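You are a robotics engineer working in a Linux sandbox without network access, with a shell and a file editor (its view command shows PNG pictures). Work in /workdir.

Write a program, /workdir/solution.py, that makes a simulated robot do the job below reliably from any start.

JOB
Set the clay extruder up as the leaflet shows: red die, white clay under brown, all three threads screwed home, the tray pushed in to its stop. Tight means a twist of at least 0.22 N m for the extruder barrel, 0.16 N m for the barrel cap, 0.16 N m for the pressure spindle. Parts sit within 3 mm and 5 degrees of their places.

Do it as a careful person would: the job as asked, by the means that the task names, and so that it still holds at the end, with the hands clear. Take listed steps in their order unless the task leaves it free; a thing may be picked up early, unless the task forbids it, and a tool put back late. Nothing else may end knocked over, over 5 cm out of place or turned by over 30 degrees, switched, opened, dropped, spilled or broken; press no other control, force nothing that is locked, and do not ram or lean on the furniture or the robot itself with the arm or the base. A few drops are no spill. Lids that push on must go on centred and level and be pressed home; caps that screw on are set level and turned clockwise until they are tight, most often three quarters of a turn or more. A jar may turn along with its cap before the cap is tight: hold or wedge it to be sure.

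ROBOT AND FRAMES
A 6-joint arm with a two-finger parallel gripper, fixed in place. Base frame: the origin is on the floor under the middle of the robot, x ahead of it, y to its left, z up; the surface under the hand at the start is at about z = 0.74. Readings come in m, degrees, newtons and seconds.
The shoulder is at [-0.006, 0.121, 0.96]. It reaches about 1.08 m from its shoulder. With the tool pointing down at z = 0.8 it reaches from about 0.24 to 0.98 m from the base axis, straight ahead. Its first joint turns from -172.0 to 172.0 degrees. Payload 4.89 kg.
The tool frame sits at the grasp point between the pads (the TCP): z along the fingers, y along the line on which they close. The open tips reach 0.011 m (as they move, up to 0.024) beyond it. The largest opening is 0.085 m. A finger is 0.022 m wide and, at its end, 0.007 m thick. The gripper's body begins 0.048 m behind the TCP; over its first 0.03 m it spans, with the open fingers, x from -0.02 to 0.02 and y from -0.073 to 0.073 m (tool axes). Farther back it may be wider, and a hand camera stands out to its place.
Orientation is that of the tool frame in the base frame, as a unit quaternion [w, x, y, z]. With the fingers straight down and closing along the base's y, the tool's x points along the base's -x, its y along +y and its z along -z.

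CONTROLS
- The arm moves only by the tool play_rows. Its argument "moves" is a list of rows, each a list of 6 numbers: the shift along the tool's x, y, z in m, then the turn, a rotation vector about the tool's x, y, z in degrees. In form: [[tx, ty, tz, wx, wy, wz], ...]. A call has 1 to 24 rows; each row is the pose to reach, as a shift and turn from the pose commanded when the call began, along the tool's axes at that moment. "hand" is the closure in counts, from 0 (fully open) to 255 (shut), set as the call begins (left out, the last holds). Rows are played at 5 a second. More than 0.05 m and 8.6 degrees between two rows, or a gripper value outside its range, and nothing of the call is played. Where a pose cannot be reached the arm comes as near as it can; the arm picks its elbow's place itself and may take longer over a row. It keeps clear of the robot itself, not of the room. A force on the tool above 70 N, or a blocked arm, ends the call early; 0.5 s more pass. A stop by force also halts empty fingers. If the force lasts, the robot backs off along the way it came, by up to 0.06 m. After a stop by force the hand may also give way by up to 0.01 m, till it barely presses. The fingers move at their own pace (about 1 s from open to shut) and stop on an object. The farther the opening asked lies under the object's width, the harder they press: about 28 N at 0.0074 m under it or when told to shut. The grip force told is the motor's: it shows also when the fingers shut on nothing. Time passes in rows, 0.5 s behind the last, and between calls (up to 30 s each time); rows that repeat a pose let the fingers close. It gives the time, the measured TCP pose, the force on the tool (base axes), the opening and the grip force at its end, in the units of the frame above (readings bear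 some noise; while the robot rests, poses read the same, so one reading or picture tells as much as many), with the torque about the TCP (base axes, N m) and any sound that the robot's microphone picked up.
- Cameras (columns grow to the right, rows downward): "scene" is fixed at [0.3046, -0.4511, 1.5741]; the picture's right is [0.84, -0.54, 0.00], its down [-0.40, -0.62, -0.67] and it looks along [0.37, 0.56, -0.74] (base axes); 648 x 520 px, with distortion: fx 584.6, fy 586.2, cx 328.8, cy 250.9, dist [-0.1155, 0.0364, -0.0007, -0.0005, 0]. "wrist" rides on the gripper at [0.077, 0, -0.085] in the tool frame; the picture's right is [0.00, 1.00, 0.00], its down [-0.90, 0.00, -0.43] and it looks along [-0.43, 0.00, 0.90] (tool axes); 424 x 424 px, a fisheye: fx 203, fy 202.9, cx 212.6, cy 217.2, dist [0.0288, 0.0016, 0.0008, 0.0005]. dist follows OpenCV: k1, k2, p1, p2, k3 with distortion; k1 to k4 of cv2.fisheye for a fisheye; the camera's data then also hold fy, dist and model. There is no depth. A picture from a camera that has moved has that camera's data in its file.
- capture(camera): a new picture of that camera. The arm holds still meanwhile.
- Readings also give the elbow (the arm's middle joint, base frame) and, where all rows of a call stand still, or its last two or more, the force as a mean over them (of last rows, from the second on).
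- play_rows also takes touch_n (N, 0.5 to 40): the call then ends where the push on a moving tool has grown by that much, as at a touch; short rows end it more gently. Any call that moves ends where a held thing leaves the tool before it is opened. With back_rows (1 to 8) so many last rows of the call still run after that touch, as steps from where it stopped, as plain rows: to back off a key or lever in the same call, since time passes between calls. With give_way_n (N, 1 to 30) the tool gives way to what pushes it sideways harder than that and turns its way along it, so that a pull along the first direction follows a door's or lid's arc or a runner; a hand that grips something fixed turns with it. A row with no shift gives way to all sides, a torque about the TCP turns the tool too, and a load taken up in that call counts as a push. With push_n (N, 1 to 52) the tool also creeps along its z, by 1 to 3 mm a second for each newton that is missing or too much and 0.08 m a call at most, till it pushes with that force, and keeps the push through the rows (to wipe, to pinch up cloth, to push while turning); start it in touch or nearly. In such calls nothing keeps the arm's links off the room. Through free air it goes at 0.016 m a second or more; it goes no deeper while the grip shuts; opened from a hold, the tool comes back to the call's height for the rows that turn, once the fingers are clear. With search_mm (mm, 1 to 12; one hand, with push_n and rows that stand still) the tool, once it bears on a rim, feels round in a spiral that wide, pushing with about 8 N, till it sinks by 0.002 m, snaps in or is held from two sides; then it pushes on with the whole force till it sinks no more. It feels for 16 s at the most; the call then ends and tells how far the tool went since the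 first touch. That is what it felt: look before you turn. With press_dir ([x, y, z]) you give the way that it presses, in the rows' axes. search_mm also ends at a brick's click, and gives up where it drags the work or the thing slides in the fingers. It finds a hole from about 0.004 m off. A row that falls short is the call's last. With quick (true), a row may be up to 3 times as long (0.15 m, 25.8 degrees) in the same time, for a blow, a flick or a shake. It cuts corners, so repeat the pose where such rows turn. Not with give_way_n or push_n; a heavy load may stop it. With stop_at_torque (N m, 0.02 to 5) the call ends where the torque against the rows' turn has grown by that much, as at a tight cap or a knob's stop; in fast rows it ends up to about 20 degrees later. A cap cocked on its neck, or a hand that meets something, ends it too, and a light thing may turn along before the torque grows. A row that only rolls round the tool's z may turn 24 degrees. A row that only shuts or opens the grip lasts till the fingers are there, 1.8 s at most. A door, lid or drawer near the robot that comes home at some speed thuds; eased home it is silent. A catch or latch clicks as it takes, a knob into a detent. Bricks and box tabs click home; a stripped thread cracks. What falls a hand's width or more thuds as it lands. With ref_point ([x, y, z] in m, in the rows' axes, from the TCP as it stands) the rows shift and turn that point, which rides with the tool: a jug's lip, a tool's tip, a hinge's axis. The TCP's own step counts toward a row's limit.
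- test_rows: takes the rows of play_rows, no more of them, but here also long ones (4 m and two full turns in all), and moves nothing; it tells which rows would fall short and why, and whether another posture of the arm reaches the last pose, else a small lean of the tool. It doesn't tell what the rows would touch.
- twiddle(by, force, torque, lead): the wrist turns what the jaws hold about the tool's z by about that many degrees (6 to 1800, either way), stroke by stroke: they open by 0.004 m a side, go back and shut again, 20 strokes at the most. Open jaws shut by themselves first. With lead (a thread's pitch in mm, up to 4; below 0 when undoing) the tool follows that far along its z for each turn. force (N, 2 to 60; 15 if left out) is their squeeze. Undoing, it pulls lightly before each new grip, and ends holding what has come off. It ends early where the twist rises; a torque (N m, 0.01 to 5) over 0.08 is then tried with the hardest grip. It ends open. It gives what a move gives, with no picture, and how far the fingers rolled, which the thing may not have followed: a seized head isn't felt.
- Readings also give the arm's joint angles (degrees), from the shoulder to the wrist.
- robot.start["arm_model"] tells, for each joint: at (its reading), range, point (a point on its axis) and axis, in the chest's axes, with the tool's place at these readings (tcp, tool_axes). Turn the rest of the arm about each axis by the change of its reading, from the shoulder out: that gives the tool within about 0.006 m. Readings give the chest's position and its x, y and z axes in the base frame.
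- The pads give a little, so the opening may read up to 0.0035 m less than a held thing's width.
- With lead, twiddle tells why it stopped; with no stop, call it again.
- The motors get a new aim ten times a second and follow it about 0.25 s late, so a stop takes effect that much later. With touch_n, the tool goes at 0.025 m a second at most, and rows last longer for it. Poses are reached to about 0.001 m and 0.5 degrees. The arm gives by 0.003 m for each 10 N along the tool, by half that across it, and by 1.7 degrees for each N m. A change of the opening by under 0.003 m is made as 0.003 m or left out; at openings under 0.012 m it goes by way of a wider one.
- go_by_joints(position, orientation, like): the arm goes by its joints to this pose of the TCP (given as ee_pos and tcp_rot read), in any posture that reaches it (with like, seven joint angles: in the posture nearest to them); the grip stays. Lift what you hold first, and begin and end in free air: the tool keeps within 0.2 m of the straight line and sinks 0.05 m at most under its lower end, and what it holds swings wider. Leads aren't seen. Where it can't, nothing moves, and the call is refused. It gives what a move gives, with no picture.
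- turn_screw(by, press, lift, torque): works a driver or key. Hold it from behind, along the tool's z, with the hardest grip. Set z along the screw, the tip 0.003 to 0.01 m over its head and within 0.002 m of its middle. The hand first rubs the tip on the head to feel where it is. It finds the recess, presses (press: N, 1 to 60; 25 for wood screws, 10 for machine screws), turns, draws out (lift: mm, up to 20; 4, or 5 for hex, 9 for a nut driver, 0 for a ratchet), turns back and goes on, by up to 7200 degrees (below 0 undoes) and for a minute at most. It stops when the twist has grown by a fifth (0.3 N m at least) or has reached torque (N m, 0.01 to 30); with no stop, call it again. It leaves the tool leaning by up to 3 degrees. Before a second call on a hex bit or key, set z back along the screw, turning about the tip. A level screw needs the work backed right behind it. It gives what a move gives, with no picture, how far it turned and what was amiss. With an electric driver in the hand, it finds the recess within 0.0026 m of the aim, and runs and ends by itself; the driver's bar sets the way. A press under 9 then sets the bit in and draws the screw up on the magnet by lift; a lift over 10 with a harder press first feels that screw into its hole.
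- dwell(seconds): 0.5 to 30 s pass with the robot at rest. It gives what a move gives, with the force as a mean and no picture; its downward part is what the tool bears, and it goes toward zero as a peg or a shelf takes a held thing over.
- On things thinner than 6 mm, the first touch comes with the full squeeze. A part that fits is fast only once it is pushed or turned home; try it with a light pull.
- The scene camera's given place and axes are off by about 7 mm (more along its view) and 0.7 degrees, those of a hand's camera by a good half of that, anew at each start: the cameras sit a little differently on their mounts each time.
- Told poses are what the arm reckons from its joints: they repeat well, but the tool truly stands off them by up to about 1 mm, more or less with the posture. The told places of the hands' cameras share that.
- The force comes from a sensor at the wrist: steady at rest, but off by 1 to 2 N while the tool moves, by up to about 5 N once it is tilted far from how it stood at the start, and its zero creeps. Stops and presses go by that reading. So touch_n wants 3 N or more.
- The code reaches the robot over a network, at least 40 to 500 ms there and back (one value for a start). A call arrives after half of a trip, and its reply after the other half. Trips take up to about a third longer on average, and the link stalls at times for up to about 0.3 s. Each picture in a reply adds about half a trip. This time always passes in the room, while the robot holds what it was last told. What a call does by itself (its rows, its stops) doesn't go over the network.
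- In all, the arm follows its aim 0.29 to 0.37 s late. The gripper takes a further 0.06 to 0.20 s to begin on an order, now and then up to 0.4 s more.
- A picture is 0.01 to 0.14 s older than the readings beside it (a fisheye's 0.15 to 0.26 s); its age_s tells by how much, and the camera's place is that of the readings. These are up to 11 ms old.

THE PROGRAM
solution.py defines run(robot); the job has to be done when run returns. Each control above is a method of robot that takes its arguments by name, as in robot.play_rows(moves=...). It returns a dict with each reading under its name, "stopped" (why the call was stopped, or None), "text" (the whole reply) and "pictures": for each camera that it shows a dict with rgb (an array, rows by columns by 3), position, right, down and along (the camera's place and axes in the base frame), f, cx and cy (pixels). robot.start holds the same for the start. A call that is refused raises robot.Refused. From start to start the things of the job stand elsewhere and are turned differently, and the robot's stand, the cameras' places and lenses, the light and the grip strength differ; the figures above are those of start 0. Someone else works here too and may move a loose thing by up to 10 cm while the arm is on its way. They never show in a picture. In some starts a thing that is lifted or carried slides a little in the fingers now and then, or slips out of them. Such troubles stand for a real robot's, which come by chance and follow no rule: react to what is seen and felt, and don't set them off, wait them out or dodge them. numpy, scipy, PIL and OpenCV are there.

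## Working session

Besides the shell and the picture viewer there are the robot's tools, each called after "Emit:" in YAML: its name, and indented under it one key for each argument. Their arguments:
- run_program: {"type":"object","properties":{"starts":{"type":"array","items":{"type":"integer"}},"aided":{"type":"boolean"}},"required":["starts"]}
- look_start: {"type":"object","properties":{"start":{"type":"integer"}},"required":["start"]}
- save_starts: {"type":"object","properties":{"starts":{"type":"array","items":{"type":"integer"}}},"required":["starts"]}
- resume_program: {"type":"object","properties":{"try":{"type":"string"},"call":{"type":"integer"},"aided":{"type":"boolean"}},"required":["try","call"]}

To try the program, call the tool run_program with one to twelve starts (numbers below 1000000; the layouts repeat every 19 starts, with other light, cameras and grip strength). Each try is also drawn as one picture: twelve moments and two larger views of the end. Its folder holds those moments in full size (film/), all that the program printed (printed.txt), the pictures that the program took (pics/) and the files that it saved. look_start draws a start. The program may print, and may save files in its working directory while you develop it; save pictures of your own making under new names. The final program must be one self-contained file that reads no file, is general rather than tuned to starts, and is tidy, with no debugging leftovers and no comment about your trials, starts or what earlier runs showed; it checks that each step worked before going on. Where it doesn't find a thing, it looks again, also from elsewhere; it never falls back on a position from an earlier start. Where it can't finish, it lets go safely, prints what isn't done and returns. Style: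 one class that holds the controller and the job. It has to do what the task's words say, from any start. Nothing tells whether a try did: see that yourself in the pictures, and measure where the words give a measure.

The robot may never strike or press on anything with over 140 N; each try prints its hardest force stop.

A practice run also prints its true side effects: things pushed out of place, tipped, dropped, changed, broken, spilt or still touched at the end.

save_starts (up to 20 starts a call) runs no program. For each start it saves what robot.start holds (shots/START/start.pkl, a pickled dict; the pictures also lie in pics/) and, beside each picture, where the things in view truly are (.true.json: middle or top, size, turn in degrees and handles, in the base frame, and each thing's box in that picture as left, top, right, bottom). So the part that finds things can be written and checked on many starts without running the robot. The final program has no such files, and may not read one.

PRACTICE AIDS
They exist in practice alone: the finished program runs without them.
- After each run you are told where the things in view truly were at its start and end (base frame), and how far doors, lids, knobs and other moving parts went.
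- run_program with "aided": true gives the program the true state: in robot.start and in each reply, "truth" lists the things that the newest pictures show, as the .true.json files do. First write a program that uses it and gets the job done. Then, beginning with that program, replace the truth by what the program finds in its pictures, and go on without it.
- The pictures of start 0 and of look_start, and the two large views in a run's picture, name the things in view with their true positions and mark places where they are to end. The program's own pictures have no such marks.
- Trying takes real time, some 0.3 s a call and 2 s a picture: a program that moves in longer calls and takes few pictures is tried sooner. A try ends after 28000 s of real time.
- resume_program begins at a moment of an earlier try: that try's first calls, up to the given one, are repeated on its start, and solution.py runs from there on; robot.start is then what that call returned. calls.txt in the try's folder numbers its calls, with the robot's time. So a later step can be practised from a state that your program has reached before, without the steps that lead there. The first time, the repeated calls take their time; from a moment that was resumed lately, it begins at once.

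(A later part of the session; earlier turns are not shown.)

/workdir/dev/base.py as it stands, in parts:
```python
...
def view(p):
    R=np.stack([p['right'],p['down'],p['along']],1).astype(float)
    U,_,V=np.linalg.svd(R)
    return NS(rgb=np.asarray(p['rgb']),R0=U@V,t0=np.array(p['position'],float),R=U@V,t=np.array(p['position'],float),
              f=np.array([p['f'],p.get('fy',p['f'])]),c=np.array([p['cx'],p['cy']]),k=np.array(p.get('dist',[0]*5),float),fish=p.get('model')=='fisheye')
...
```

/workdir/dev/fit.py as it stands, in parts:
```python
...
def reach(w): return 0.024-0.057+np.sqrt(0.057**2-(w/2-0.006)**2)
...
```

View /workdir/tmp/a.png

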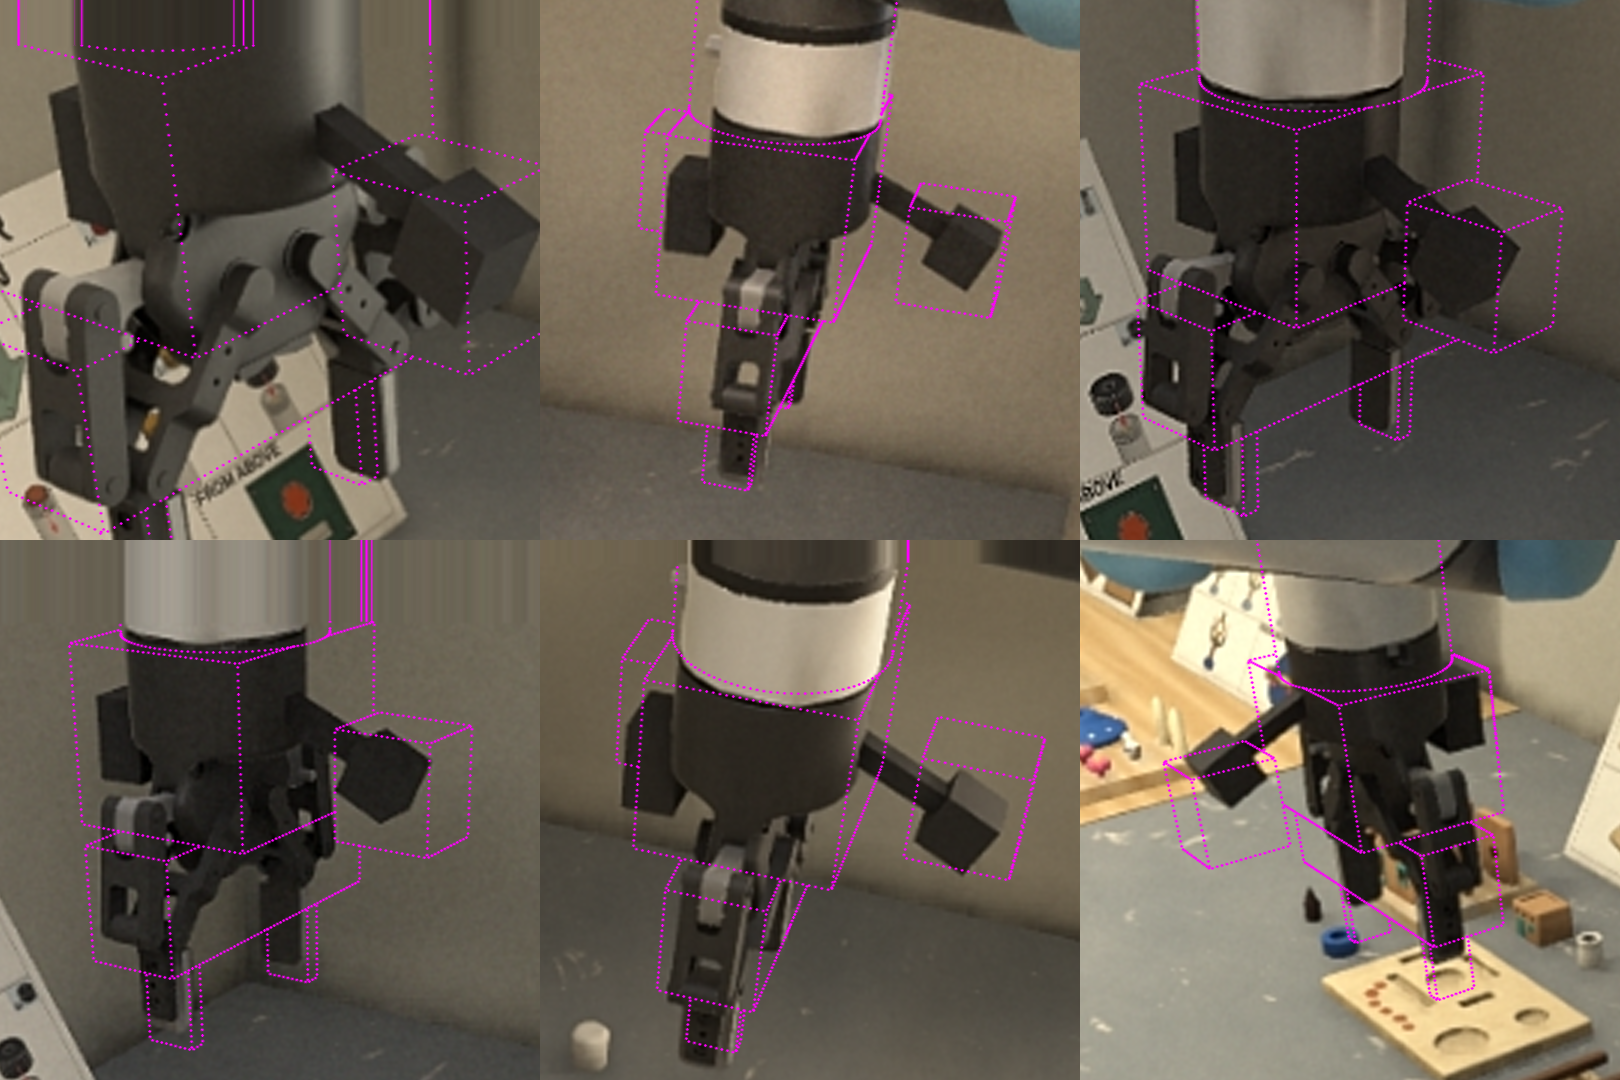

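```bash
cd /workdir
cat > dev/p1_geom.py <<'E'
"""Sets up the clay extruder in the leaflet's order.

The wrist camera is calibrated on the extruder's stand. Every part is then found by fitting a
simple solid model to the pictures, measured again in the fingers, and put in by touch.
Lengths are in metres (the models' in millimetres), angles in degrees. A pose is a 4 x 4 matrix.
A stance of the hand is [x, y, z, yaw, tilt]: a positive tilt points the fingers toward the yaw.
"""
from itertools import product
from types import SimpleNamespace as Record

import cv2
import numpy as np
from scipy.spatial.transform import Rotation

UP = np.array([0.0, 0.0, 1.0])


# ---------------------------------------------------------------- geometry

def box(x0, x1, y0, y1, z0, z1):
    return Record(lo=np.array([x0, y0, z0]) / 1000, hi=np.array([x1, y1, z1]) / 1000, radius=0, bore=0)


def tube(diameter, z0, z1, bore=0):
    r = diameter / 2
    return Record(lo=np.array([-r, -r, z0]) / 1000, hi=np.array([r, r, z1]) / 1000,
                  radius=r / 1000, bore=bore / 2000)


def pose_at(position, yaw=0.0, pitch=0.0):
    """The pose whose z axis leans by the pitch toward the yaw."""
    pose = np.eye(4)
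    cy, cp = np.cos(np.radians([yaw, pitch]))
    sy, sp = np.sin(np.radians([yaw, pitch]))
    pose[:3, :3] = [[cy * cp, -sy, cy * sp], [sy * cp, cy, sy * sp], [-sp, 0, cp]]
    pose[:3, 3] = position
    return pose


def tool_at(stance):
    return pose_at(stance[:3], stance[3], 180 - stance[4])


def nudge(change):
    """The pose given by a shift and a rotation vector."""
    pose = np.eye(4)
    pose[:3, :3] = Rotation.from_rotvec(change[3:6], degrees=True).as_matrix()
    pose[:3, 3] = change[:3]
    return pose


def into(pose, points):
    return (points - pose[:3, 3]) @ pose[:3, :3]


def out_of(pose, points):
    return points @ pose[:3, :3].T + pose[:3, 3]


def heading(vector):
    return np.degrees(np.arctan2(vector[1], vector[0]))


def toward(yaw):
    return np.array([np.cos(np.radians(yaw)), np.sin(np.radians(yaw)), 0.0])


def lean(pose):
    return np.degrees(np.arccos(np.clip(pose[2, 2], -1, 1)))


def wrapped(angle):
    return (angle + 180) % 360 - 180


def shifted(stance, shift):
    return stance + np.r_[shift, 0, 0]


def between(stances, step, turn):
    """Evenly spaced stances along a path, without its first."""
    way = []
    for a, b in zip(stances, stances[1:]):
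        count = int(np.ceil(max(np.linalg.norm((b - a)[:3]) / step, np.linalg.norm((b - a)[3:]) / turn)))
        way += [a + (b - a) * (i + 1) / count for i in range(count)]
    return way


def filling(solids, gap=0.006):
    """Points that fill the solids."""
    points = []
    for solid in solids:
        axes = [np.linspace(a, b, int((b - a) / gap) + 2) for a, b in zip(solid.lo, solid.hi)]
        grid = np.stack(np.meshgrid(*axes), -1).reshape(-1, 3)
        if solid.radius:
            grid[:, :2] /= np.maximum(np.hypot(grid[:, 0], grid[:, 1]) / solid.radius, 1)[:, None]
        points.append(grid)
    return np.vstack(points)


def distance(solids, points):
    """How far each point lies outside the solids; below zero inside."""
    nearest = np.full(len(points), 1.0)
    for solid in solids:
        beyond = np.maximum(solid.lo - points, points - solid.hi)
        if solid.radius:
            beyond = np.c_[np.hypot(points[:, 0], points[:, 1]) - solid.radius, beyond[:, 2]]
        outside = np.linalg.norm(np.maximum(beyond, 0), axis=1)
        nearest = np.minimum(nearest, outside + np.minimum(beyond.max(1), 0))
    return nearest


def hidden(solids, points, eye, grow=-1e-4):
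    """Which points the solids hide from the eye."""
    ray = eye - points
    ray[np.abs(ray) < 1e-9] = 1e-9
    flat = (ray[:, :2] ** 2).sum(1)
    closest = -(points[:, :2] * ray[:, :2]).sum(1) / flat
    miss = ((points[:, :2] + closest[:, None] * ray[:, :2]) ** 2).sum(1)
    blocked = np.zeros(len(points), bool)
    for solid in solids:
        a, b = (solid.lo - grow - points) / ray, (solid.hi + grow - points) / ray
        enter, leave = np.maximum(np.minimum(a, b).max(1), 0), np.minimum(np.maximum(a, b).min(1), 1)
        if solid.radius:
            half = np.sqrt(np.maximum((solid.radius + grow) ** 2 - miss, 0) / flat)
            enter, leave = np.maximum(enter, closest - half), np.minimum(leave, closest + half)
        if solid.bore:
            half = np.sqrt(np.maximum((solid.bore - grow) ** 2 - miss, 0) / flat)
            leave = np.where((enter > closest - half) & (leave < closest + half), enter, leave)
        blocked |= leave > enter
    return blocked


def outline(solids, eye, gap):
    """Points on the edges and silhouettes that show from the eye, and the edges' directions."""
    points, directions, lines = [], [], []
    for solid in solids:
        if not solid.radius:
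            for k, u, v in product(range(3), (solid.lo, solid.hi), (solid.lo, solid.hi)):
                ends = np.array([solid.lo, solid.hi])
                ends[:, k - 1], ends[:, k - 2] = u[k - 1], v[k - 2]
                lines.append(ends)
            continue
        for radius, z in product({solid.radius, solid.bore} - {0}, (solid.lo[2], solid.hi[2])):
            a = np.linspace(0, 2 * np.pi, max(12, int(2 * np.pi * radius / gap)), endpoint=False)
            points.append(np.c_[radius * np.cos(a), radius * np.sin(a), np.full(len(a), z)])
            directions.append(np.c_[-np.sin(a), np.cos(a), np.zeros(len(a))])
        if np.hypot(*eye[:2]) > solid.radius:
            spread = np.degrees(np.arccos(solid.radius / np.hypot(*eye[:2])))
            for side in (-spread, spread):
                lines.append(solid.radius * toward(heading(eye) + side) + np.outer([solid.lo[2], solid.hi[2]], UP))
    for a, b in lines:
        count = int(np.linalg.norm(b - a) / gap + 0.5)
        points.append(a + np.outer((np.arange(count) + 0.5) / max(count, 1), b - a))
        directions.append(np.tile((b - a) / np.linalg.norm(b - a), (count, 1)))
    points, directions = np.vstack(points), np.vstack(directions)
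    shown = ~hidden(solids, points, eye)
    return points[shown], directions[shown]


# ---------------------------------------------------------------- the hand and the kit

LENS = np.array([0.077, 0.0, -0.085])
WRIST = [box(-20, 20, -66, 66, -85, -50), tube(84, -285, -75), box(38, 102, -15, 15, -122, -80),
         box(-58, -38, -16, 16, -132, -88)]


def tip_reach(opening):
    """How far the finger tips reach beyond the TCP: they swing forward as they close."""
    return np.sqrt(0.057 ** 2 - (opening / 2 - 0.006) ** 2) - 0.033


def fingers(opening):
    half, tip = opening * 500, tip_reach(opening) * 1000
    solids = []
    for side in (-1, 1):
        for x, inner, outer, z0, z1 in ((11, half, half + 7, tip - 38, tip),
                                        (7.5, half + 7, half + 15, tip - 40, tip - 13),
                                        (13, half + 2, half + 27, tip - 52, tip - 38),
                                        (19, half + 2, half + 31, -70, tip - 47)):
            solids.append(box(-x, x, *sorted((side * inner, side * outer)), z0, z1))
    return solids


def thing(solids, colour, rests, length=0, width=0, depth=0):
    """rests: the (pitch, height of the middle) at which it can lie; length: along its axis;
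    width: between the fingers; depth: how far below its top the finger tips take it."""
    return Record(solids=solids, points=filling(solids), colour=colour, length=length / 1000,
                  rests=[(pitch, z / 1000) for pitch, z in rests], width=width / 1000, depth=depth / 1000)


TRAY, DIE, BARREL, WHITE, BROWN = 'catch tray', 'red die', 'extruder barrel', 'white clay', 'brown clay'
PISTON, CAP, SPINDLE, STAND, BLOCK = 'brass piston', 'barrel cap', 'pressure spindle', 'stand', 'screw block'
KIT = {
    STAND: thing([box(-80, 50, -65, 65, 0, 4), box(-40, 40, -49, 49, 4, 60.2), tube(40, 60.2, 71.8, 36),
                  tube(36, 60.2, 68, 25.5)], 'green', [(0, 0)]),
    BLOCK: thing([box(-32, 32, -32, 32, -18, 17.5), tube(14, 17.4, 17.6)], 'wood', [(0, 18)], 36),
    TRAY: thing([box(-44, 50, -28, 28, -15, -12.7), box(-44, 50, -28, -25.4, -12.7, -3.2),
                 box(-44, 50, 25.4, 28, -12.7, -3.2), box(47.4, 50, -25.4, 25.4, -12.7, -3.2),
                 box(-50, -44, -28, 28, -15, 13.5)], 'white', [(0, 15)], 30, 56, 22),
    DIE: thing([tube(34, -3.6, 3.6)], 'red', [(0, 22.5), (0, 4.5)], 9, 34, 6),
    BARREL: thing([tube(50.8, -49.4, -32.2, 41), tube(35.8, -32.2, 49.5, 29)], 'metal',
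                  [(95, 22), (0, 50)], 100, 36, 30),
    WHITE: thing([tube(25.2, -12.5, 12.5)], 'white', [(0, 14.5), (90, 12.5)], 29, 25, 15),
    BROWN: thing([tube(25.2, -12.5, 12.5)], 'brown', [(0, 14.5), (90, 12.5)], 29, 25, 15),
    PISTON: thing([tube(27, -7.3, 7.3)], 'brass', [(0, 8.5), (90, 13.5)], 17, 27, 8),
    CAP: thing([tube(46.3, -9, 8.7, 13)], 'black', [(0, 10), (90, 23.5)], 20, 47, 16),
    SPINDLE: thing([tube(43.3, 18.3, 33.1), tube(15.7, 7.7, 18.3), tube(11.5, -27.7, 7.7),
                    tube(7.5, -34, -27.7)], 'orange', [(90, 21), (72, 15)], 68, 43, 16),
}
E
cat > dev/p2_vision.py <<'E'


# ---------------------------------------------------------------- pictures

CONTRAST = np.array([[0.3, 0.5, 0.2], [1.2, -1.2, 0.0], [-0.5, -0.5, 1.0]], np.float32)


def project(view, points):
    local = into(view.pose, points)
    off_axis = np.hypot(local[..., 0], local[..., 1]) + 1e-12
    angle = np.arctan2(off_axis, local[..., 2])
    scale = angle * np.polyval([*view.dist[3::-1], 1], angle ** 2) / off_axis
    return local[..., :2] * scale[..., None] * view.focal + view.centre


def sample(image, pixels, how=cv2.INTER_LINEAR):
    flat = pixels.reshape(-1, 2).astype(np.float32)
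    padded = np.vstack([flat, np.zeros((512 - len(flat) % 512, 2), np.float32)]).reshape(-1, 512, 2)
    values = cv2.remap(image, padded, None, how, borderMode=cv2.BORDER_REPLICATE)
    return values.reshape((-1,) + image.shape[2:])[:len(flat)].reshape(pixels.shape[:-1] + image.shape[2:])


def shows(view, points, others=()):
    """Which points lie in the picture, hidden neither by the hand nor by other things."""
    eye = view.pose[:3, 3]
    shown = np.linalg.norm(project(view, points) - view.centre, axis=1) < 0.465 * min(view.image.shape[:2])
    shown &= ~hidden(view.hand, into(view.tool, points), into(view.tool, eye), 0.0015)
    for pose, solids in others:
        shown &= ~hidden(solids, into(pose, points), into(pose, eye))
    return shown


def edge_marks(view, solids, pose, gap, others=()):
    """The model's edge points that the view shows: in the model, in the picture, their normals there."""
    points, directions = outline(solids, into(pose, view.pose[:3, 3]), gap)
    shown = shows(view, out_of(pose, points), others)
    points, directions = points[shown], directions[shown]
    pixels = project(view, out_of(pose, points))
    along = (project(view, out_of(pose, points + 1e-4 * directions)) - pixels) * gap / 1e-4
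    spacing = np.linalg.norm(along, axis=1) + 1e-9
    return Record(points=points, pixels=pixels, normals=along[:, ::-1] * (1, -1) / spacing[:, None],
                  weights=np.minimum(spacing / 2.5, 1))


def nearest_edges(view, marks, span):
    """For each mark, how far along its normal the picture has an edge, and the edge's contrast."""
    steps = np.arange(-span - 1.5, span + 1.51, 0.5)
    normals = marks.normals[:, None, None]
    pixels = (marks.pixels[:, None, None] + steps[:, None, None] * normals
              + np.array([[-1], [0], [1]]) * normals[..., ::-1] * (1, -1))
    profiles = sample(view.image, pixels, cv2.INTER_CUBIC).mean(2)
    slopes = np.linalg.norm(profiles[:, 4:] - profiles[:, :-4], axis=2)
    before, here, after, steps = slopes[:, :-2], slopes[:, 1:-1], slopes[:, 2:], steps[3:-3]
    merit = np.sqrt(here) * (here >= before) * (here > after) * np.exp(-(steps / span) ** 2)
    best = np.arange(len(merit)), merit.argmax(1)
    bend = np.minimum(before[best] - 2 * here[best] + after[best], -1e-6)
    found = merit[best] > 0
    return found * (steps[best[1]] + 0.25 * (before[best] - after[best]) / bend), found * here[best]


def fit(views, solids, place, freedom, spans=(5, 4, 3, 2, 2, 1.5, 1.5), gap=0.0015, others=()):
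    """Fits a model's edges to the views. place(x) gives the model's pose for the unknowns x, which
    start at zero and are expected within the freedom. support is the share of edges borne out."""
    freedom = np.array(freedom, float)
    x = np.zeros(len(freedom))
    for span in spans:
        pose = place(x * freedom)
        marks = [edge_marks(view, solids, pose, gap, others) for view in views]
        offsets, contrasts = np.hstack([nearest_edges(view, m, span) for view, m in zip(views, marks)])
        spacing = np.concatenate([m.weights for m in marks])
        weights = spacing * np.clip((contrasts - 0.04) / 0.15, 0, 1)
        slopes = []
        for change in np.eye(len(x)) * 1e-3:
            moved = place((x + change) * freedom)
            slopes.append(np.concatenate([((project(view, out_of(moved, m.points)) - m.pixels) * m.normals).sum(1)
                                          for view, m in zip(views, marks)]) / 1e-3)
        slopes, step = np.array(slopes), np.zeros(len(x))
        for _ in range(8):
            errors = offsets - step @ slopes
            trust = 4 * weights / (1 + (errors / (0.3 * span)) ** 2) ** 2
            step = np.linalg.solve(slopes * trust @ slopes.T + np.eye(len(x)), slopes @ (trust * offsets) - x)
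        x += step
    borne_out = spacing @ ((np.abs(errors) < 1) & (contrasts > 0.06))
    return Record(x=x * freedom, pose=place(x * freedom), support=borne_out / max(spacing.sum(), 10))


def fit_pose(views, solids, pose, freedom, axes=np.eye(3), **options):
    """Refines a pose by a shift and a turn about its origin, both along the given axes."""
    frame = np.eye(4)
    frame[:3, :3], frame[:3, 3] = axes, pose[:3, 3]
    rest = np.linalg.inv(frame) @ pose
    return fit(views, solids, lambda x: frame @ nudge(x) @ rest, freedom, **options)


def make_view(picture, tool, opening, mount):
    """A wrist picture with its colours taken relative to the grey of the table."""
    rgb = np.asarray(picture['rgb'], np.float32)
    light = rgb.mean(2)
    grey = (light > 35) & (np.ptp(rgb, axis=2) < 0.3 * light)
    rgb = rgb / (np.median(rgb[grey], axis=0) if grey.any() else 100).astype(np.float32)
    told = np.eye(4)
    told[:3, :3] = Rotation.from_matrix(np.c_[picture['right'], picture['down'], picture['along']]).as_matrix()
    told[:3, 3] = picture['position']
    return Record(rgb=rgb, image=rgb @ CONTRAST.T, told=told, pose=told @ nudge(mount), tool=tool,
                  hand=fingers(opening) + WRIST[:2], dist=np.array(picture['dist'], float),
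                  focal=np.array([picture['f'], picture['fy']]), centre=np.array([picture['cx'], picture['cy']]))
E
cat > dev/p3_job.py <<'E'


# ---------------------------------------------------------------- the controller and the job

class ExtruderJob:
    """Raises RuntimeError wherever a step goes wrong; the step is then tried anew."""

    def __init__(self, robot):
        self.robot = robot
        self.now = robot.start
        self.table = 0.74
        self.mount = np.zeros(6)
        self.places = {}
        self.clutter = np.zeros((0, 3))
        self.held = None
        self.in_hand = np.eye(4)
        model = robot.start['arm_model']
        joints = np.array(model['point'])
        out, side = toward(model['at'][0]), toward(model['at'][0] + 90)
        in_plane = joints - np.outer((joints - joints[0]) @ side, side)
        on_tool = np.array(model['tcp']) - joints[5]
        along_tool = on_tool @ model['axis'][6]
        self.arm = Record(base=joints[0] + robot.start['chest position'], offset=(joints[5] - joints[0]) @ side,
                          upper=np.linalg.norm(in_plane[3] - in_plane[1]),
                          fore=np.linalg.norm(in_plane[4] - in_plane[3]),
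                          wrist=np.sqrt(on_tool @ on_tool - along_tool ** 2), tool=along_tool)

    # ------------------------------------------------------------ moving

    def tool(self):
        pose = pose_at(self.now['ee_pos'])
        pose[:3, :3] = Rotation.from_quat(np.roll(self.now['tcp_rot'], -1)).as_matrix()
        return pose

    def stance(self):
        tool, joints = self.tool(), self.now['joint angles']
        roughly = joints[0] - joints[6]
        yaw = roughly + wrapped(heading(tool[:3, 1]) - 90 - roughly)
        return np.r_[tool[:3, 3], yaw, np.degrees(np.arctan2(tool[:3, 2] @ toward(yaw), -tool[2, 2]))]

    def play(self, rows, **options):
        self.now = self.robot.play_rows(moves=[[float(value) for value in row] for row in rows], **options)
        if self.held and self.now['grip_width'] < KIT[self.held].width - 0.006:
            name, self.held = self.held, None
            raise RuntimeError(f'the {name} slipped out of the fingers')

    def move(self, *stances, step=0.04, **options):
        """Goes along straight lines. Tells whether it got there; only an awaited touch may stop it."""
        way = between([self.stance(), *stances], step, 7.5)
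        for first in range(0, len(way), 20):
            changes = [np.linalg.inv(self.tool()) @ tool_at(stance) for stance in way[first:first + 20]]
            rows = [np.r_[c[:3, 3], Rotation.from_matrix(c[:3, :3]).as_rotvec(degrees=True)] for c in changes]
            self.play(rows + rows[-1:], **options)
            if self.now['stopped'] and 'touch_n' in options:
                return False
            if self.now['stopped'] or 'out of reach' in self.now['text']:
                raise RuntimeError(f"the arm stopped short ({self.now['stopped'] or 'out of reach'})")
        return True

    def settle(self, stance):
        """Goes to a stance near by and takes out what error is left."""
        for _ in range(3):
            error = stance - self.stance()
            if np.linalg.norm(error[:3]) < 0.0003 and np.linalg.norm(error[3:]) < 0.3:
                break
            self.move(stance, step=0.02)

    def open_to(self, opening):
        self.held = None
        self.play([np.zeros(6)] * 2, hand=int(np.clip(round((0.085 - opening) * 3000), 0, 255)))

    def capture(self):
        picture = self.robot.capture(camera='wrist')['pictures']['wrist']
        return make_view(picture, self.tool(), self.now['grip_width'], self.mount)

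    # ------------------------------------------------------------ keeping clear

    def posture(self, stance):
        """The arm's links from the elbow to the tool's axis, or None where it doesn't reach easily."""
        arm, tool = self.arm, tool_at(stance)
        wrist = tool[:3, 3] - arm.tool * tool[:3, 2] - arm.base
        if np.hypot(*wrist[:2]) < 0.22:
            return None
        swing = heading(wrist) - np.degrees(np.arcsin(arm.offset / np.hypot(*wrist[:2])))
        out, side = toward(swing), toward(swing + 90)
        link = np.cross(tool[:3, 2], side)
        if np.linalg.norm(link) < 0.3:
            return None
        link /= np.linalg.norm(link)
        knuckle = wrist - arm.wrist * link
        fore_end = knuckle - arm.offset * side
        cosine = (fore_end @ fore_end - arm.upper ** 2 - arm.fore ** 2) / (2 * arm.upper * arm.fore)
        bend = np.arccos(np.clip(cosine, -1, 1))
        rise = (np.arctan2(fore_end @ out, fore_end[2])
                - np.arctan2(arm.fore * np.sin(bend), arm.upper + arm.fore * np.cos(bend)))
        flex = np.degrees(rise + bend + np.arctan2(link[2], link @ out))
        roll = np.degrees(np.arctan2(-tool[:3, 0] @ np.cross(tool[:3, 2], link), -tool[:3, 0] @ link))
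        roll = swing - stance[3] + wrapped(roll - swing + stance[3])
        if not (14 < np.degrees(bend) < 150 and 5 < flex < 212 and abs(roll) < 172):
            return None
        elbow = arm.upper * (np.sin(rise) * out + np.cos(rise) * UP)
        return arm.base + np.array([elbow, fore_end, knuckle, wrist])

    def obstacles(self, *apart_from):
        return np.vstack([self.clutter] + [out_of(pose, KIT[name].points) for name, pose in self.places.items()
                                           if name not in apart_from])

    def clearance(self, stance, opening, obstacles, load=None):
        """The least gap between the robot, with its load, and the obstacles; -1 out of reach."""
        links = self.posture(stance)
        if links is None:
            return -1.0
        tool = tool_at(stance)
        local = into(tool, obstacles)
        near = local[(np.abs(local - (0.02, 0, -0.1)) < (0.14, 0.12, 0.23)).all(1)]
        corners = out_of(tool, np.array([c for solid in WRIST for c in product(*zip(solid.lo, solid.hi))]))
        gaps = [0.03, corners[:, 2].min() - self.table, links[:, 2].min() - 0.06 - self.table,
                distance(fingers(opening) + WRIST, near).min(initial=1)]
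        if load:
            gaps.append(distance(KIT[load[0]].solids, into(load[1], near)).min(initial=1))
        high = obstacles[obstacles[:, 2] > links[:, 2].min() - 0.09]
        for a, b in zip(links, links[1:]):
            share = np.clip((high - a) @ (b - a) / ((b - a) @ (b - a)), 0, 1)
            gaps.append(np.linalg.norm(high - a - np.outer(share, b - a), axis=1).min(initial=1) - 0.06)
        return min(gaps)

    def load(self):
        return (self.held, self.in_hand) if self.held else None

    def travel(self, goal):
        """Goes to a stance in free air by the lowest way that keeps clear of everything."""
        start, obstacles, opening = self.stance(), self.obstacles(), self.now['grip_width']
        ends = min(self.clearance(stance, opening, obstacles, self.load()) for stance in (start, goal))
        carried = out_of(self.in_hand, KIT[self.held].points) if self.held else np.array([[0, 0, 0.03]])

        def free(path, margin):
            return all(self.clearance(stance, opening, obstacles, self.load()) > margin
                       and out_of(tool_at(stance), carried)[:, 2].min() - self.table > margin
                       for stance in between(path, 0.015, 6))

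        if np.linalg.norm((goal - start)[:3]) < 0.12 and free([start, goal], min(0.015, max(ends - 0.002, 0.006))):
            return self.move(goal)
        for margin, rise, back, detour in product((0.02, 0.008), np.arange(0, 0.3, 0.03), (0, 0.07), (0, 0.2)):
            height = min(start[2], goal[2]) + rise
            first, last = (shifted(s, max(height - s[2], 0) * UP - back * toward(heading(s))) for s in (start, goal))
            middle = (first + last) / 2
            middle = shifted(middle, -detour * toward(heading(middle))) * (1, 1, 1, 1, not detour)
            way = [first, middle, last] if detour else [first, last]
            ramp = min(max(ends, -0.003) - 0.003, margin)
            if free(way, margin) and free([start, first], ramp) and free([last, goal], ramp):
                return self.move(*way, goal)
        raise RuntimeError('no clear way for the arm')

    def viewpoint(self, target, reach, yaw, tilt=0, lead=8):
        """The stance from which the camera sees the target at this reach, lead degrees off the tool's z."""
        axes = tool_at([0, 0, 0, yaw, tilt])[:3, :3]
        ray = np.array([-np.sin(np.radians(lead)), 0, np.cos(np.radians(lead))])
        return np.r_[target - axes @ (reach * ray + LENS), yaw, tilt]
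E
cat > dev/harness.py <<'E'
"""dev-only: logs calls, saves views and state"""
import pickle, numpy as np, time
np.set_printoptions(precision=4,suppress=True,linewidth=220)
LOG=open('log.txt','a',buffering=1)
def say(*a): print(*a,file=LOG)
class Spy:
    def __init__(s,r): s.r=r; s.start=r.start; s.Refused=r.Refused; s.n=0; s.truth={}; s.last=r.start; s.note(r.start)
    def note(s,o):
        for t in o.get('truth') or []: s.truth[t['name']]=t
    def __getattr__(s,name):
        f=getattr(s.r,name)
        def g(**k):
            o=f(**k); s.n+=1; s.note(o)
            if name=='capture':
                pickle.dump(dict(read={a:b for a,b in s.last.items() if a not in('pictures','truth')},truth=o.get('truth'),cam=k['camera'],pic={a:b for a,b in o['pictures'][k['camera']].items() if a!='rgb'}),open(f'pics/{s.n:03d}.pkl','wb'))
                say(s.n,'capture'); return o
            if name=='test_rows': say(s.n,name,o['text']); return o
            s.last=o
            std=('time','ee_pos','tcp_rot','wrist_force','torque:','grip_width','finger_force','joint angles','elbow','joints allow','chest')
            extra=[l for l in o['text'].split('\n') if not l.startswith(std)]
            say(s.n,name[:4],len(k.get('moves',[])),{a:(round(b,3) if isinstance(b,float) else b) for a,b in k.items() if a!='moves'} or '','t',o['time'],o['ee_pos'],'j6',o['joint angles'][6],'F',o['wrist_force'],o['torque'],'w',o['grip_width'],o['finger_force'],*extra)
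            return o
        return g
def save(job,tag):
    pickle.dump({k:v for k,v in job.__dict__.items() if k not in('robot','now')},open(f'state_{tag}.pkl','wb')); say('== state',tag,'after call',job.robot.n)
def restore(cls,robot,path):
    job=cls.__new__(cls); job.__dict__.update(pickle.load(open(path,'rb'))); job.robot=robot; job.now=robot.start; return job
E
cat > dev/build.py <<'E'
import sys
src=''.join(open(f'/workdir/dev/{p}.py').read() for p in('p1_geom','p2_vision','p3_job'))
open('/workdir/dev/job.py','w').write(src)
if sys.argv[1]=='final': open('/workdir/solution.py','w').write(src)
else: open('/workdir/solution.py','w').write(src+"\nimport sys; sys.path.insert(0,'/workdir/dev')\nfrom harness import *\n"+open(f'/workdir/dev/{sys.argv[1]}.py').read())
E
cat > dev/explib.py <<'E'
NAMES={TRAY:'catch tray',DIE:'star die',BARREL:'extruder barrel',WHITE:'white clay roll',BROWN:'brown clay roll',PISTON:'brass piston',CAP:'barrel cap',SPINDLE:'pressure spindle',BLOCK:'screw block'}
def true_pose(t,name):
    yaw=t['yaw']+{TRAY:90,SPINDLE:-90}.get(name,0)
    return pose_at(t['centre'],yaw,t['tilt'])
def tr(j,name): t=j.robot.truth[NAMES[name]]; say('   truth',name,t['centre'],t['yaw'],t['tilt'],{a:b for a,b in t.items() if a not in('name','centre','size','yaw','tilt','foot_top_z','box')})
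def st(*a): return np.array(a,float)
def calibrate(j,c):
    V=[]
    for d,yaw,tilt in [(0.17,0,30),(0.17,70,15),(0.17,135,0),(0.22,70,-15),(0.22,-70,-15),(0.17,-140,0),(0.17,-70,15),(0.17,0,0)]:
        j.travel(j.viewpoint(c+(-0.015,0,0.06),d,yaw,tilt)); V.append(j.capture())
    def place(x):
        for v in V: v.pose=v.told@nudge(x[4:])
        return pose_at(c+x[:3],x[3])
    o=fit(V,KIT[STAND].solids,place,[.01,.01,.002,5]+[.004]*3+[.4]*3,spans=(8,6,5,4,3,3,2,2,1.5,1.5),gap=0.0025)
    j.mount=o.x[4:]; j.places[STAND]=o.pose; j.table=o.pose[2,3]; say('calib',o.x,o.support)
def measure(j,name,yaw=0,free=(.004,.004,.0005,1e-3,1e-3,1e-3),lead=8,d=0.16):
    j.travel(j.viewpoint(j.places[name][:3,3],d,yaw,0,lead)); v=j.capture()
    o=fit_pose([v],KIT[name].solids,j.places[name],free); j.places[name]=o.pose; say('  measured',name,o.pose[:3,3],o.x[3:],round(o.support,2)); tr(j,name); return v
def inhand(j):
    v=j.capture(); T=j.tool()
    o=fit_pose([v],KIT[j.held].solids,T@j.in_hand,[.003,.001,.003,.5,5,.5],T[:3,:3]); say('  in hand',j.held,o.x[:3]*1000,o.x[3:],round(o.support,2),'abs',o.pose[:3,3]); tr(j,j.held); return np.linalg.inv(T)@o.pose
def take(j,name,point,yaw,tilt,width,extra=0.02,lift=0.04):
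    s=np.r_[point,yaw,tilt]; z=tool_at(s)[:3,2]; s=shifted(s,-z*tip_reach(width))
    j.open_to(width+extra); j.travel(shifted(s,-z*0.05)); j.settle(shifted(s,-z*0.05)); j.capture(); j.move(s,touch_n=6); j.settle(s)
    j.open_to(width-0.015); j.held=name; j.in_hand=np.linalg.inv(j.tool())@j.places.pop(name)
    inhand(j); j.move(shifted(j.stance(),lift*UP),step=0.015); inhand(j)
def top(j,name,yaw=0):
    k=KIT[name]; take(j,name,j.places[name][:3,3]+UP*(k.length/2-k.depth),yaw,0,k.width)
def over(j,point,yaw=0):
    """stance that puts held part upright with its bottom at point"""
    a=j.in_hand[:3,2]; tilt=np.degrees(np.arctan2(-a[0],-a[2]))
    s=st(0,0,0,yaw,tilt); bottom=out_of(tool_at(s)@j.in_hand,-UP*KIT[j.held].length/2)
    return shifted(s,point-bottom)
E
cat > dev/e1.py <<'E'
exec(open('/workdir/dev/explib.py').read())
def run(robot):
    r=Spy(robot); j=ExtruderJob(r); say(j.arm)
    j.move(st(0.52,0.05,1.08,0,0)); r.dwell(seconds=0.5); r.dwell(seconds=0.5); j.capture()
    r.truth.setdefault('screw block',dict(centre=[0.81,-0.145,0.758],yaw=0,tilt=0))
    for n in NAMES: j.places[n]=true_pose(r.truth[NAMES[n]],n)
    j.places[STAND]=pose_at([0.665,0.025,0.74])
    j.clutter=np.array([(0.888+0.35*z,y,0.74+z) for z in np.arange(0,0.27,0.01) for y in np.arange(-0.19,0.24,0.01)])
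    calibrate(j,np.array([0.665,0.025,0.74])); S=j.places[STAND]; save(j,'cal')
    # tray
    measure(j,TRAY,free=(.004,.004,.0005,1e-3,1e-3,3),d=0.18)
    P=j.places[TRAY]; yaw=heading(P[:3,0])
    take(j,TRAY,out_of(P,np.array([-0.043,0,-0.007])),yaw,0,0.056,0.022,0.06)
    def tray_at(x,z): 
        T=S@pose_at([x,0,z+0.015])@np.linalg.inv(j.in_hand); return np.r_[T[:3,3],heading(T[:3,1])-90,0]
    j.travel(tray_at(-0.12,0.03)); j.in_hand=inhand(j)
    j.move(tray_at(-0.04,0.03),step=0.02); j.settle(tray_at(-0.04,0.012)); inhand(j)
    j.move(tray_at(-0.04,0.0),touch_n=4); say('tray bottom',(j.tool()@j.in_hand)[2,3]-0.015); inhand(j)
    j.open_to(0.075); j.move(shifted(j.stance(),0.05*UP)); j.capture(); tr(j,TRAY)
    j.open_to(0.02)
    s=np.r_[out_of(S,np.array([-0.125,0,0.018+0.024])),0,10]; j.move(shifted(s,0.04*UP),s)
    j.move(shifted(s,(0.08,0,0)),touch_n=5); j.capture(); tr(j,TRAY)
    j.move(s,shifted(s,0.06*UP)); j.capture(); tr(j,TRAY); save(j,'tray')
    # die
    j.open_to(0.06); measure(j,DIE); top(j,DIE,0)
    seat=out_of(S,UP*0.068)
    j.travel(over(j,seat+0.03*UP)); j.settle(over(j,seat+0.01*UP)); inhand(j)
    j.move(over(j,seat-0.003*UP),touch_n=4); say('die bottom',(j.tool()@j.in_hand)[2,3]-0.0045); inhand(j)
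    j.open_to(0.05); j.move(shifted(j.stance(),0.04*UP)); j.capture(); tr(j,DIE); save(j,'die')
    # barrel
    j.open_to(0.06); v=measure(j,BARREL,free=(.004,.004,.0005,1,1,3),lead=25,d=0.19)
    P=j.places[BARREL]; yaw=heading(P[:3,2]); 
    s=st(0,0,0,yaw,-40); z=tool_at(s)[:3,2]
    take(j,BARREL,out_of(P,UP*0.005)+z*0.013,yaw,-40,0.036,0.024,0.05)
    spot=np.array([0.56,0.26,j.table])
    j.travel(over(j,spot+0.04*UP,0)); j.in_hand=inhand(j); j.settle(over(j,spot+0.01*UP,0)); inhand(j)
    j.move(over(j,spot-0.004*UP,0),touch_n=4); inhand(j)
    j.places[BARREL]=j.tool()@j.in_hand
    j.open_to(0.07); j.move(shifted(j.stance(),-0.06*j.tool()[:3,2])); j.capture(); tr(j,BARREL)
    j.places[BARREL]=pose_at(np.r_[j.places[BARREL][:2,3],j.table+0.05])
    measure(j,BARREL,d=0.19,lead=20); top(j,BARREL,100)
    j.travel(over(j,seat+0.03*UP,100)); inhand(j); j.settle(over(j,seat+0.014*UP,100)); inhand(j); save(j,'barrel')
    j.move(over(j,seat-0.02*UP,100),touch_n=5); say('barrel bottom',(j.tool()@j.in_hand)[2,3]-0.05); inhand(j)
    j.play([np.zeros(6)]*5,push_n=8); inhand(j); save(j,'barrel2')
    for i in range(8):
        j.play([[0,0,0,0,0,7.5*(k+1)] for k in range(4)],push_n=6,stop_at_torque=0.25); 
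        if j.now['stopped']: break
    inhand(j); r.dwell(seconds=0.5)
E
python3 dev/build.py e1
```

```text
(no output)
```

Emit:
run_program:
  starts: [0]
  aided: true

```text
start 0: the program crashed; ended at 122 s after 96 calls; force stops 0; side effects: extruder barrel is still touched; picture: runs/007_start0/film.png
truly, at the start (base frame, m): star die middle [0.632, 0.142, 0.762], turned -84.0 degrees; white clay roll middle [0.775, 0.05, 0.754], turned 10.0 degrees; brown clay roll middle [0.818, 0.125, 0.754], turned 77.0 degrees; brass piston middle [0.844, -0.252, 0.748], turned 148.0 degrees; catch tray middle [0.637, 0.318, 0.755], turned -160.0 degrees; extruder barrel middle [0.849, 0.313, 0.762], turned -156.0 degrees; barrel cap middle [0.613, -0.156, 0.75], turned 177.0 degrees; pressure spindle middle [0.694, -0.11, 0.761], turned 1.0 degrees; roof beam middle [0.632, 0.427, 0.759], turned 0.0 degrees; square die middle [0.568, 0.135, 0.762], turned -84.0 degrees; roof beam middle [0.632, 0.465, 0.759], turned 0.0 degrees
truly, at the end (base frame, m): star die middle [0.665, 0.025, 0.813], turned -83.0 degrees; white clay roll middle [0.775, 0.05, 0.754], turned 10.0 degrees; brown clay roll middle [0.818, 0.125, 0.754], turned 77.0 degrees; brass piston middle [0.844, -0.252, 0.748], turned 148.0 degrees; catch tray middle [0.654, 0.025, 0.76], turned -90.0 degrees; extruder barrel middle [0.848, 0.314, 0.812], turned 178.0 degrees; barrel cap middle [0.613, -0.156, 0.75], turned 177.0 degrees; pressure spindle middle [0.694, -0.11, 0.761], turned 1.0 degrees; clay cactus middle [0.835, 0.47, 0.774], turned -90.0 degrees; flat roof middle [0.755, 0.465, 0.75], turned -90.0 degrees; coil die middle [0.695, 0.149, 0.762],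 turned -84.0 degrees; roof beam middle [0.632, 0.427, 0.759], turned 0.0 degrees; roof beam middle [0.632, 0.465, 0.759], turned 0.0 degrees; ribbed drying board middle [0.632, 0.465, 0.747], turned -90.0 degrees; die board middle [0.632, 0.142, 0.749], turned -84.0 degrees; dome oven middle [0.785, 0.585, 0.76], turned -90.0 degrees
Traceback (most recent call last):
  File "solution.py", line 513, in run
    j.travel(over(j,spot+0.04*UP,0)); j.in_hand=inhand(j); j.settle(over(j,spot+0.01*UP,0)); inhand(j)
    ~~~~~~~~^^^^^^^^^^^^^^^^^^^^^^^^
  File "solution.py", line 468, in travel
    raise RuntimeError('no clear way for the arm')
RuntimeError: no clear way for the arm
```

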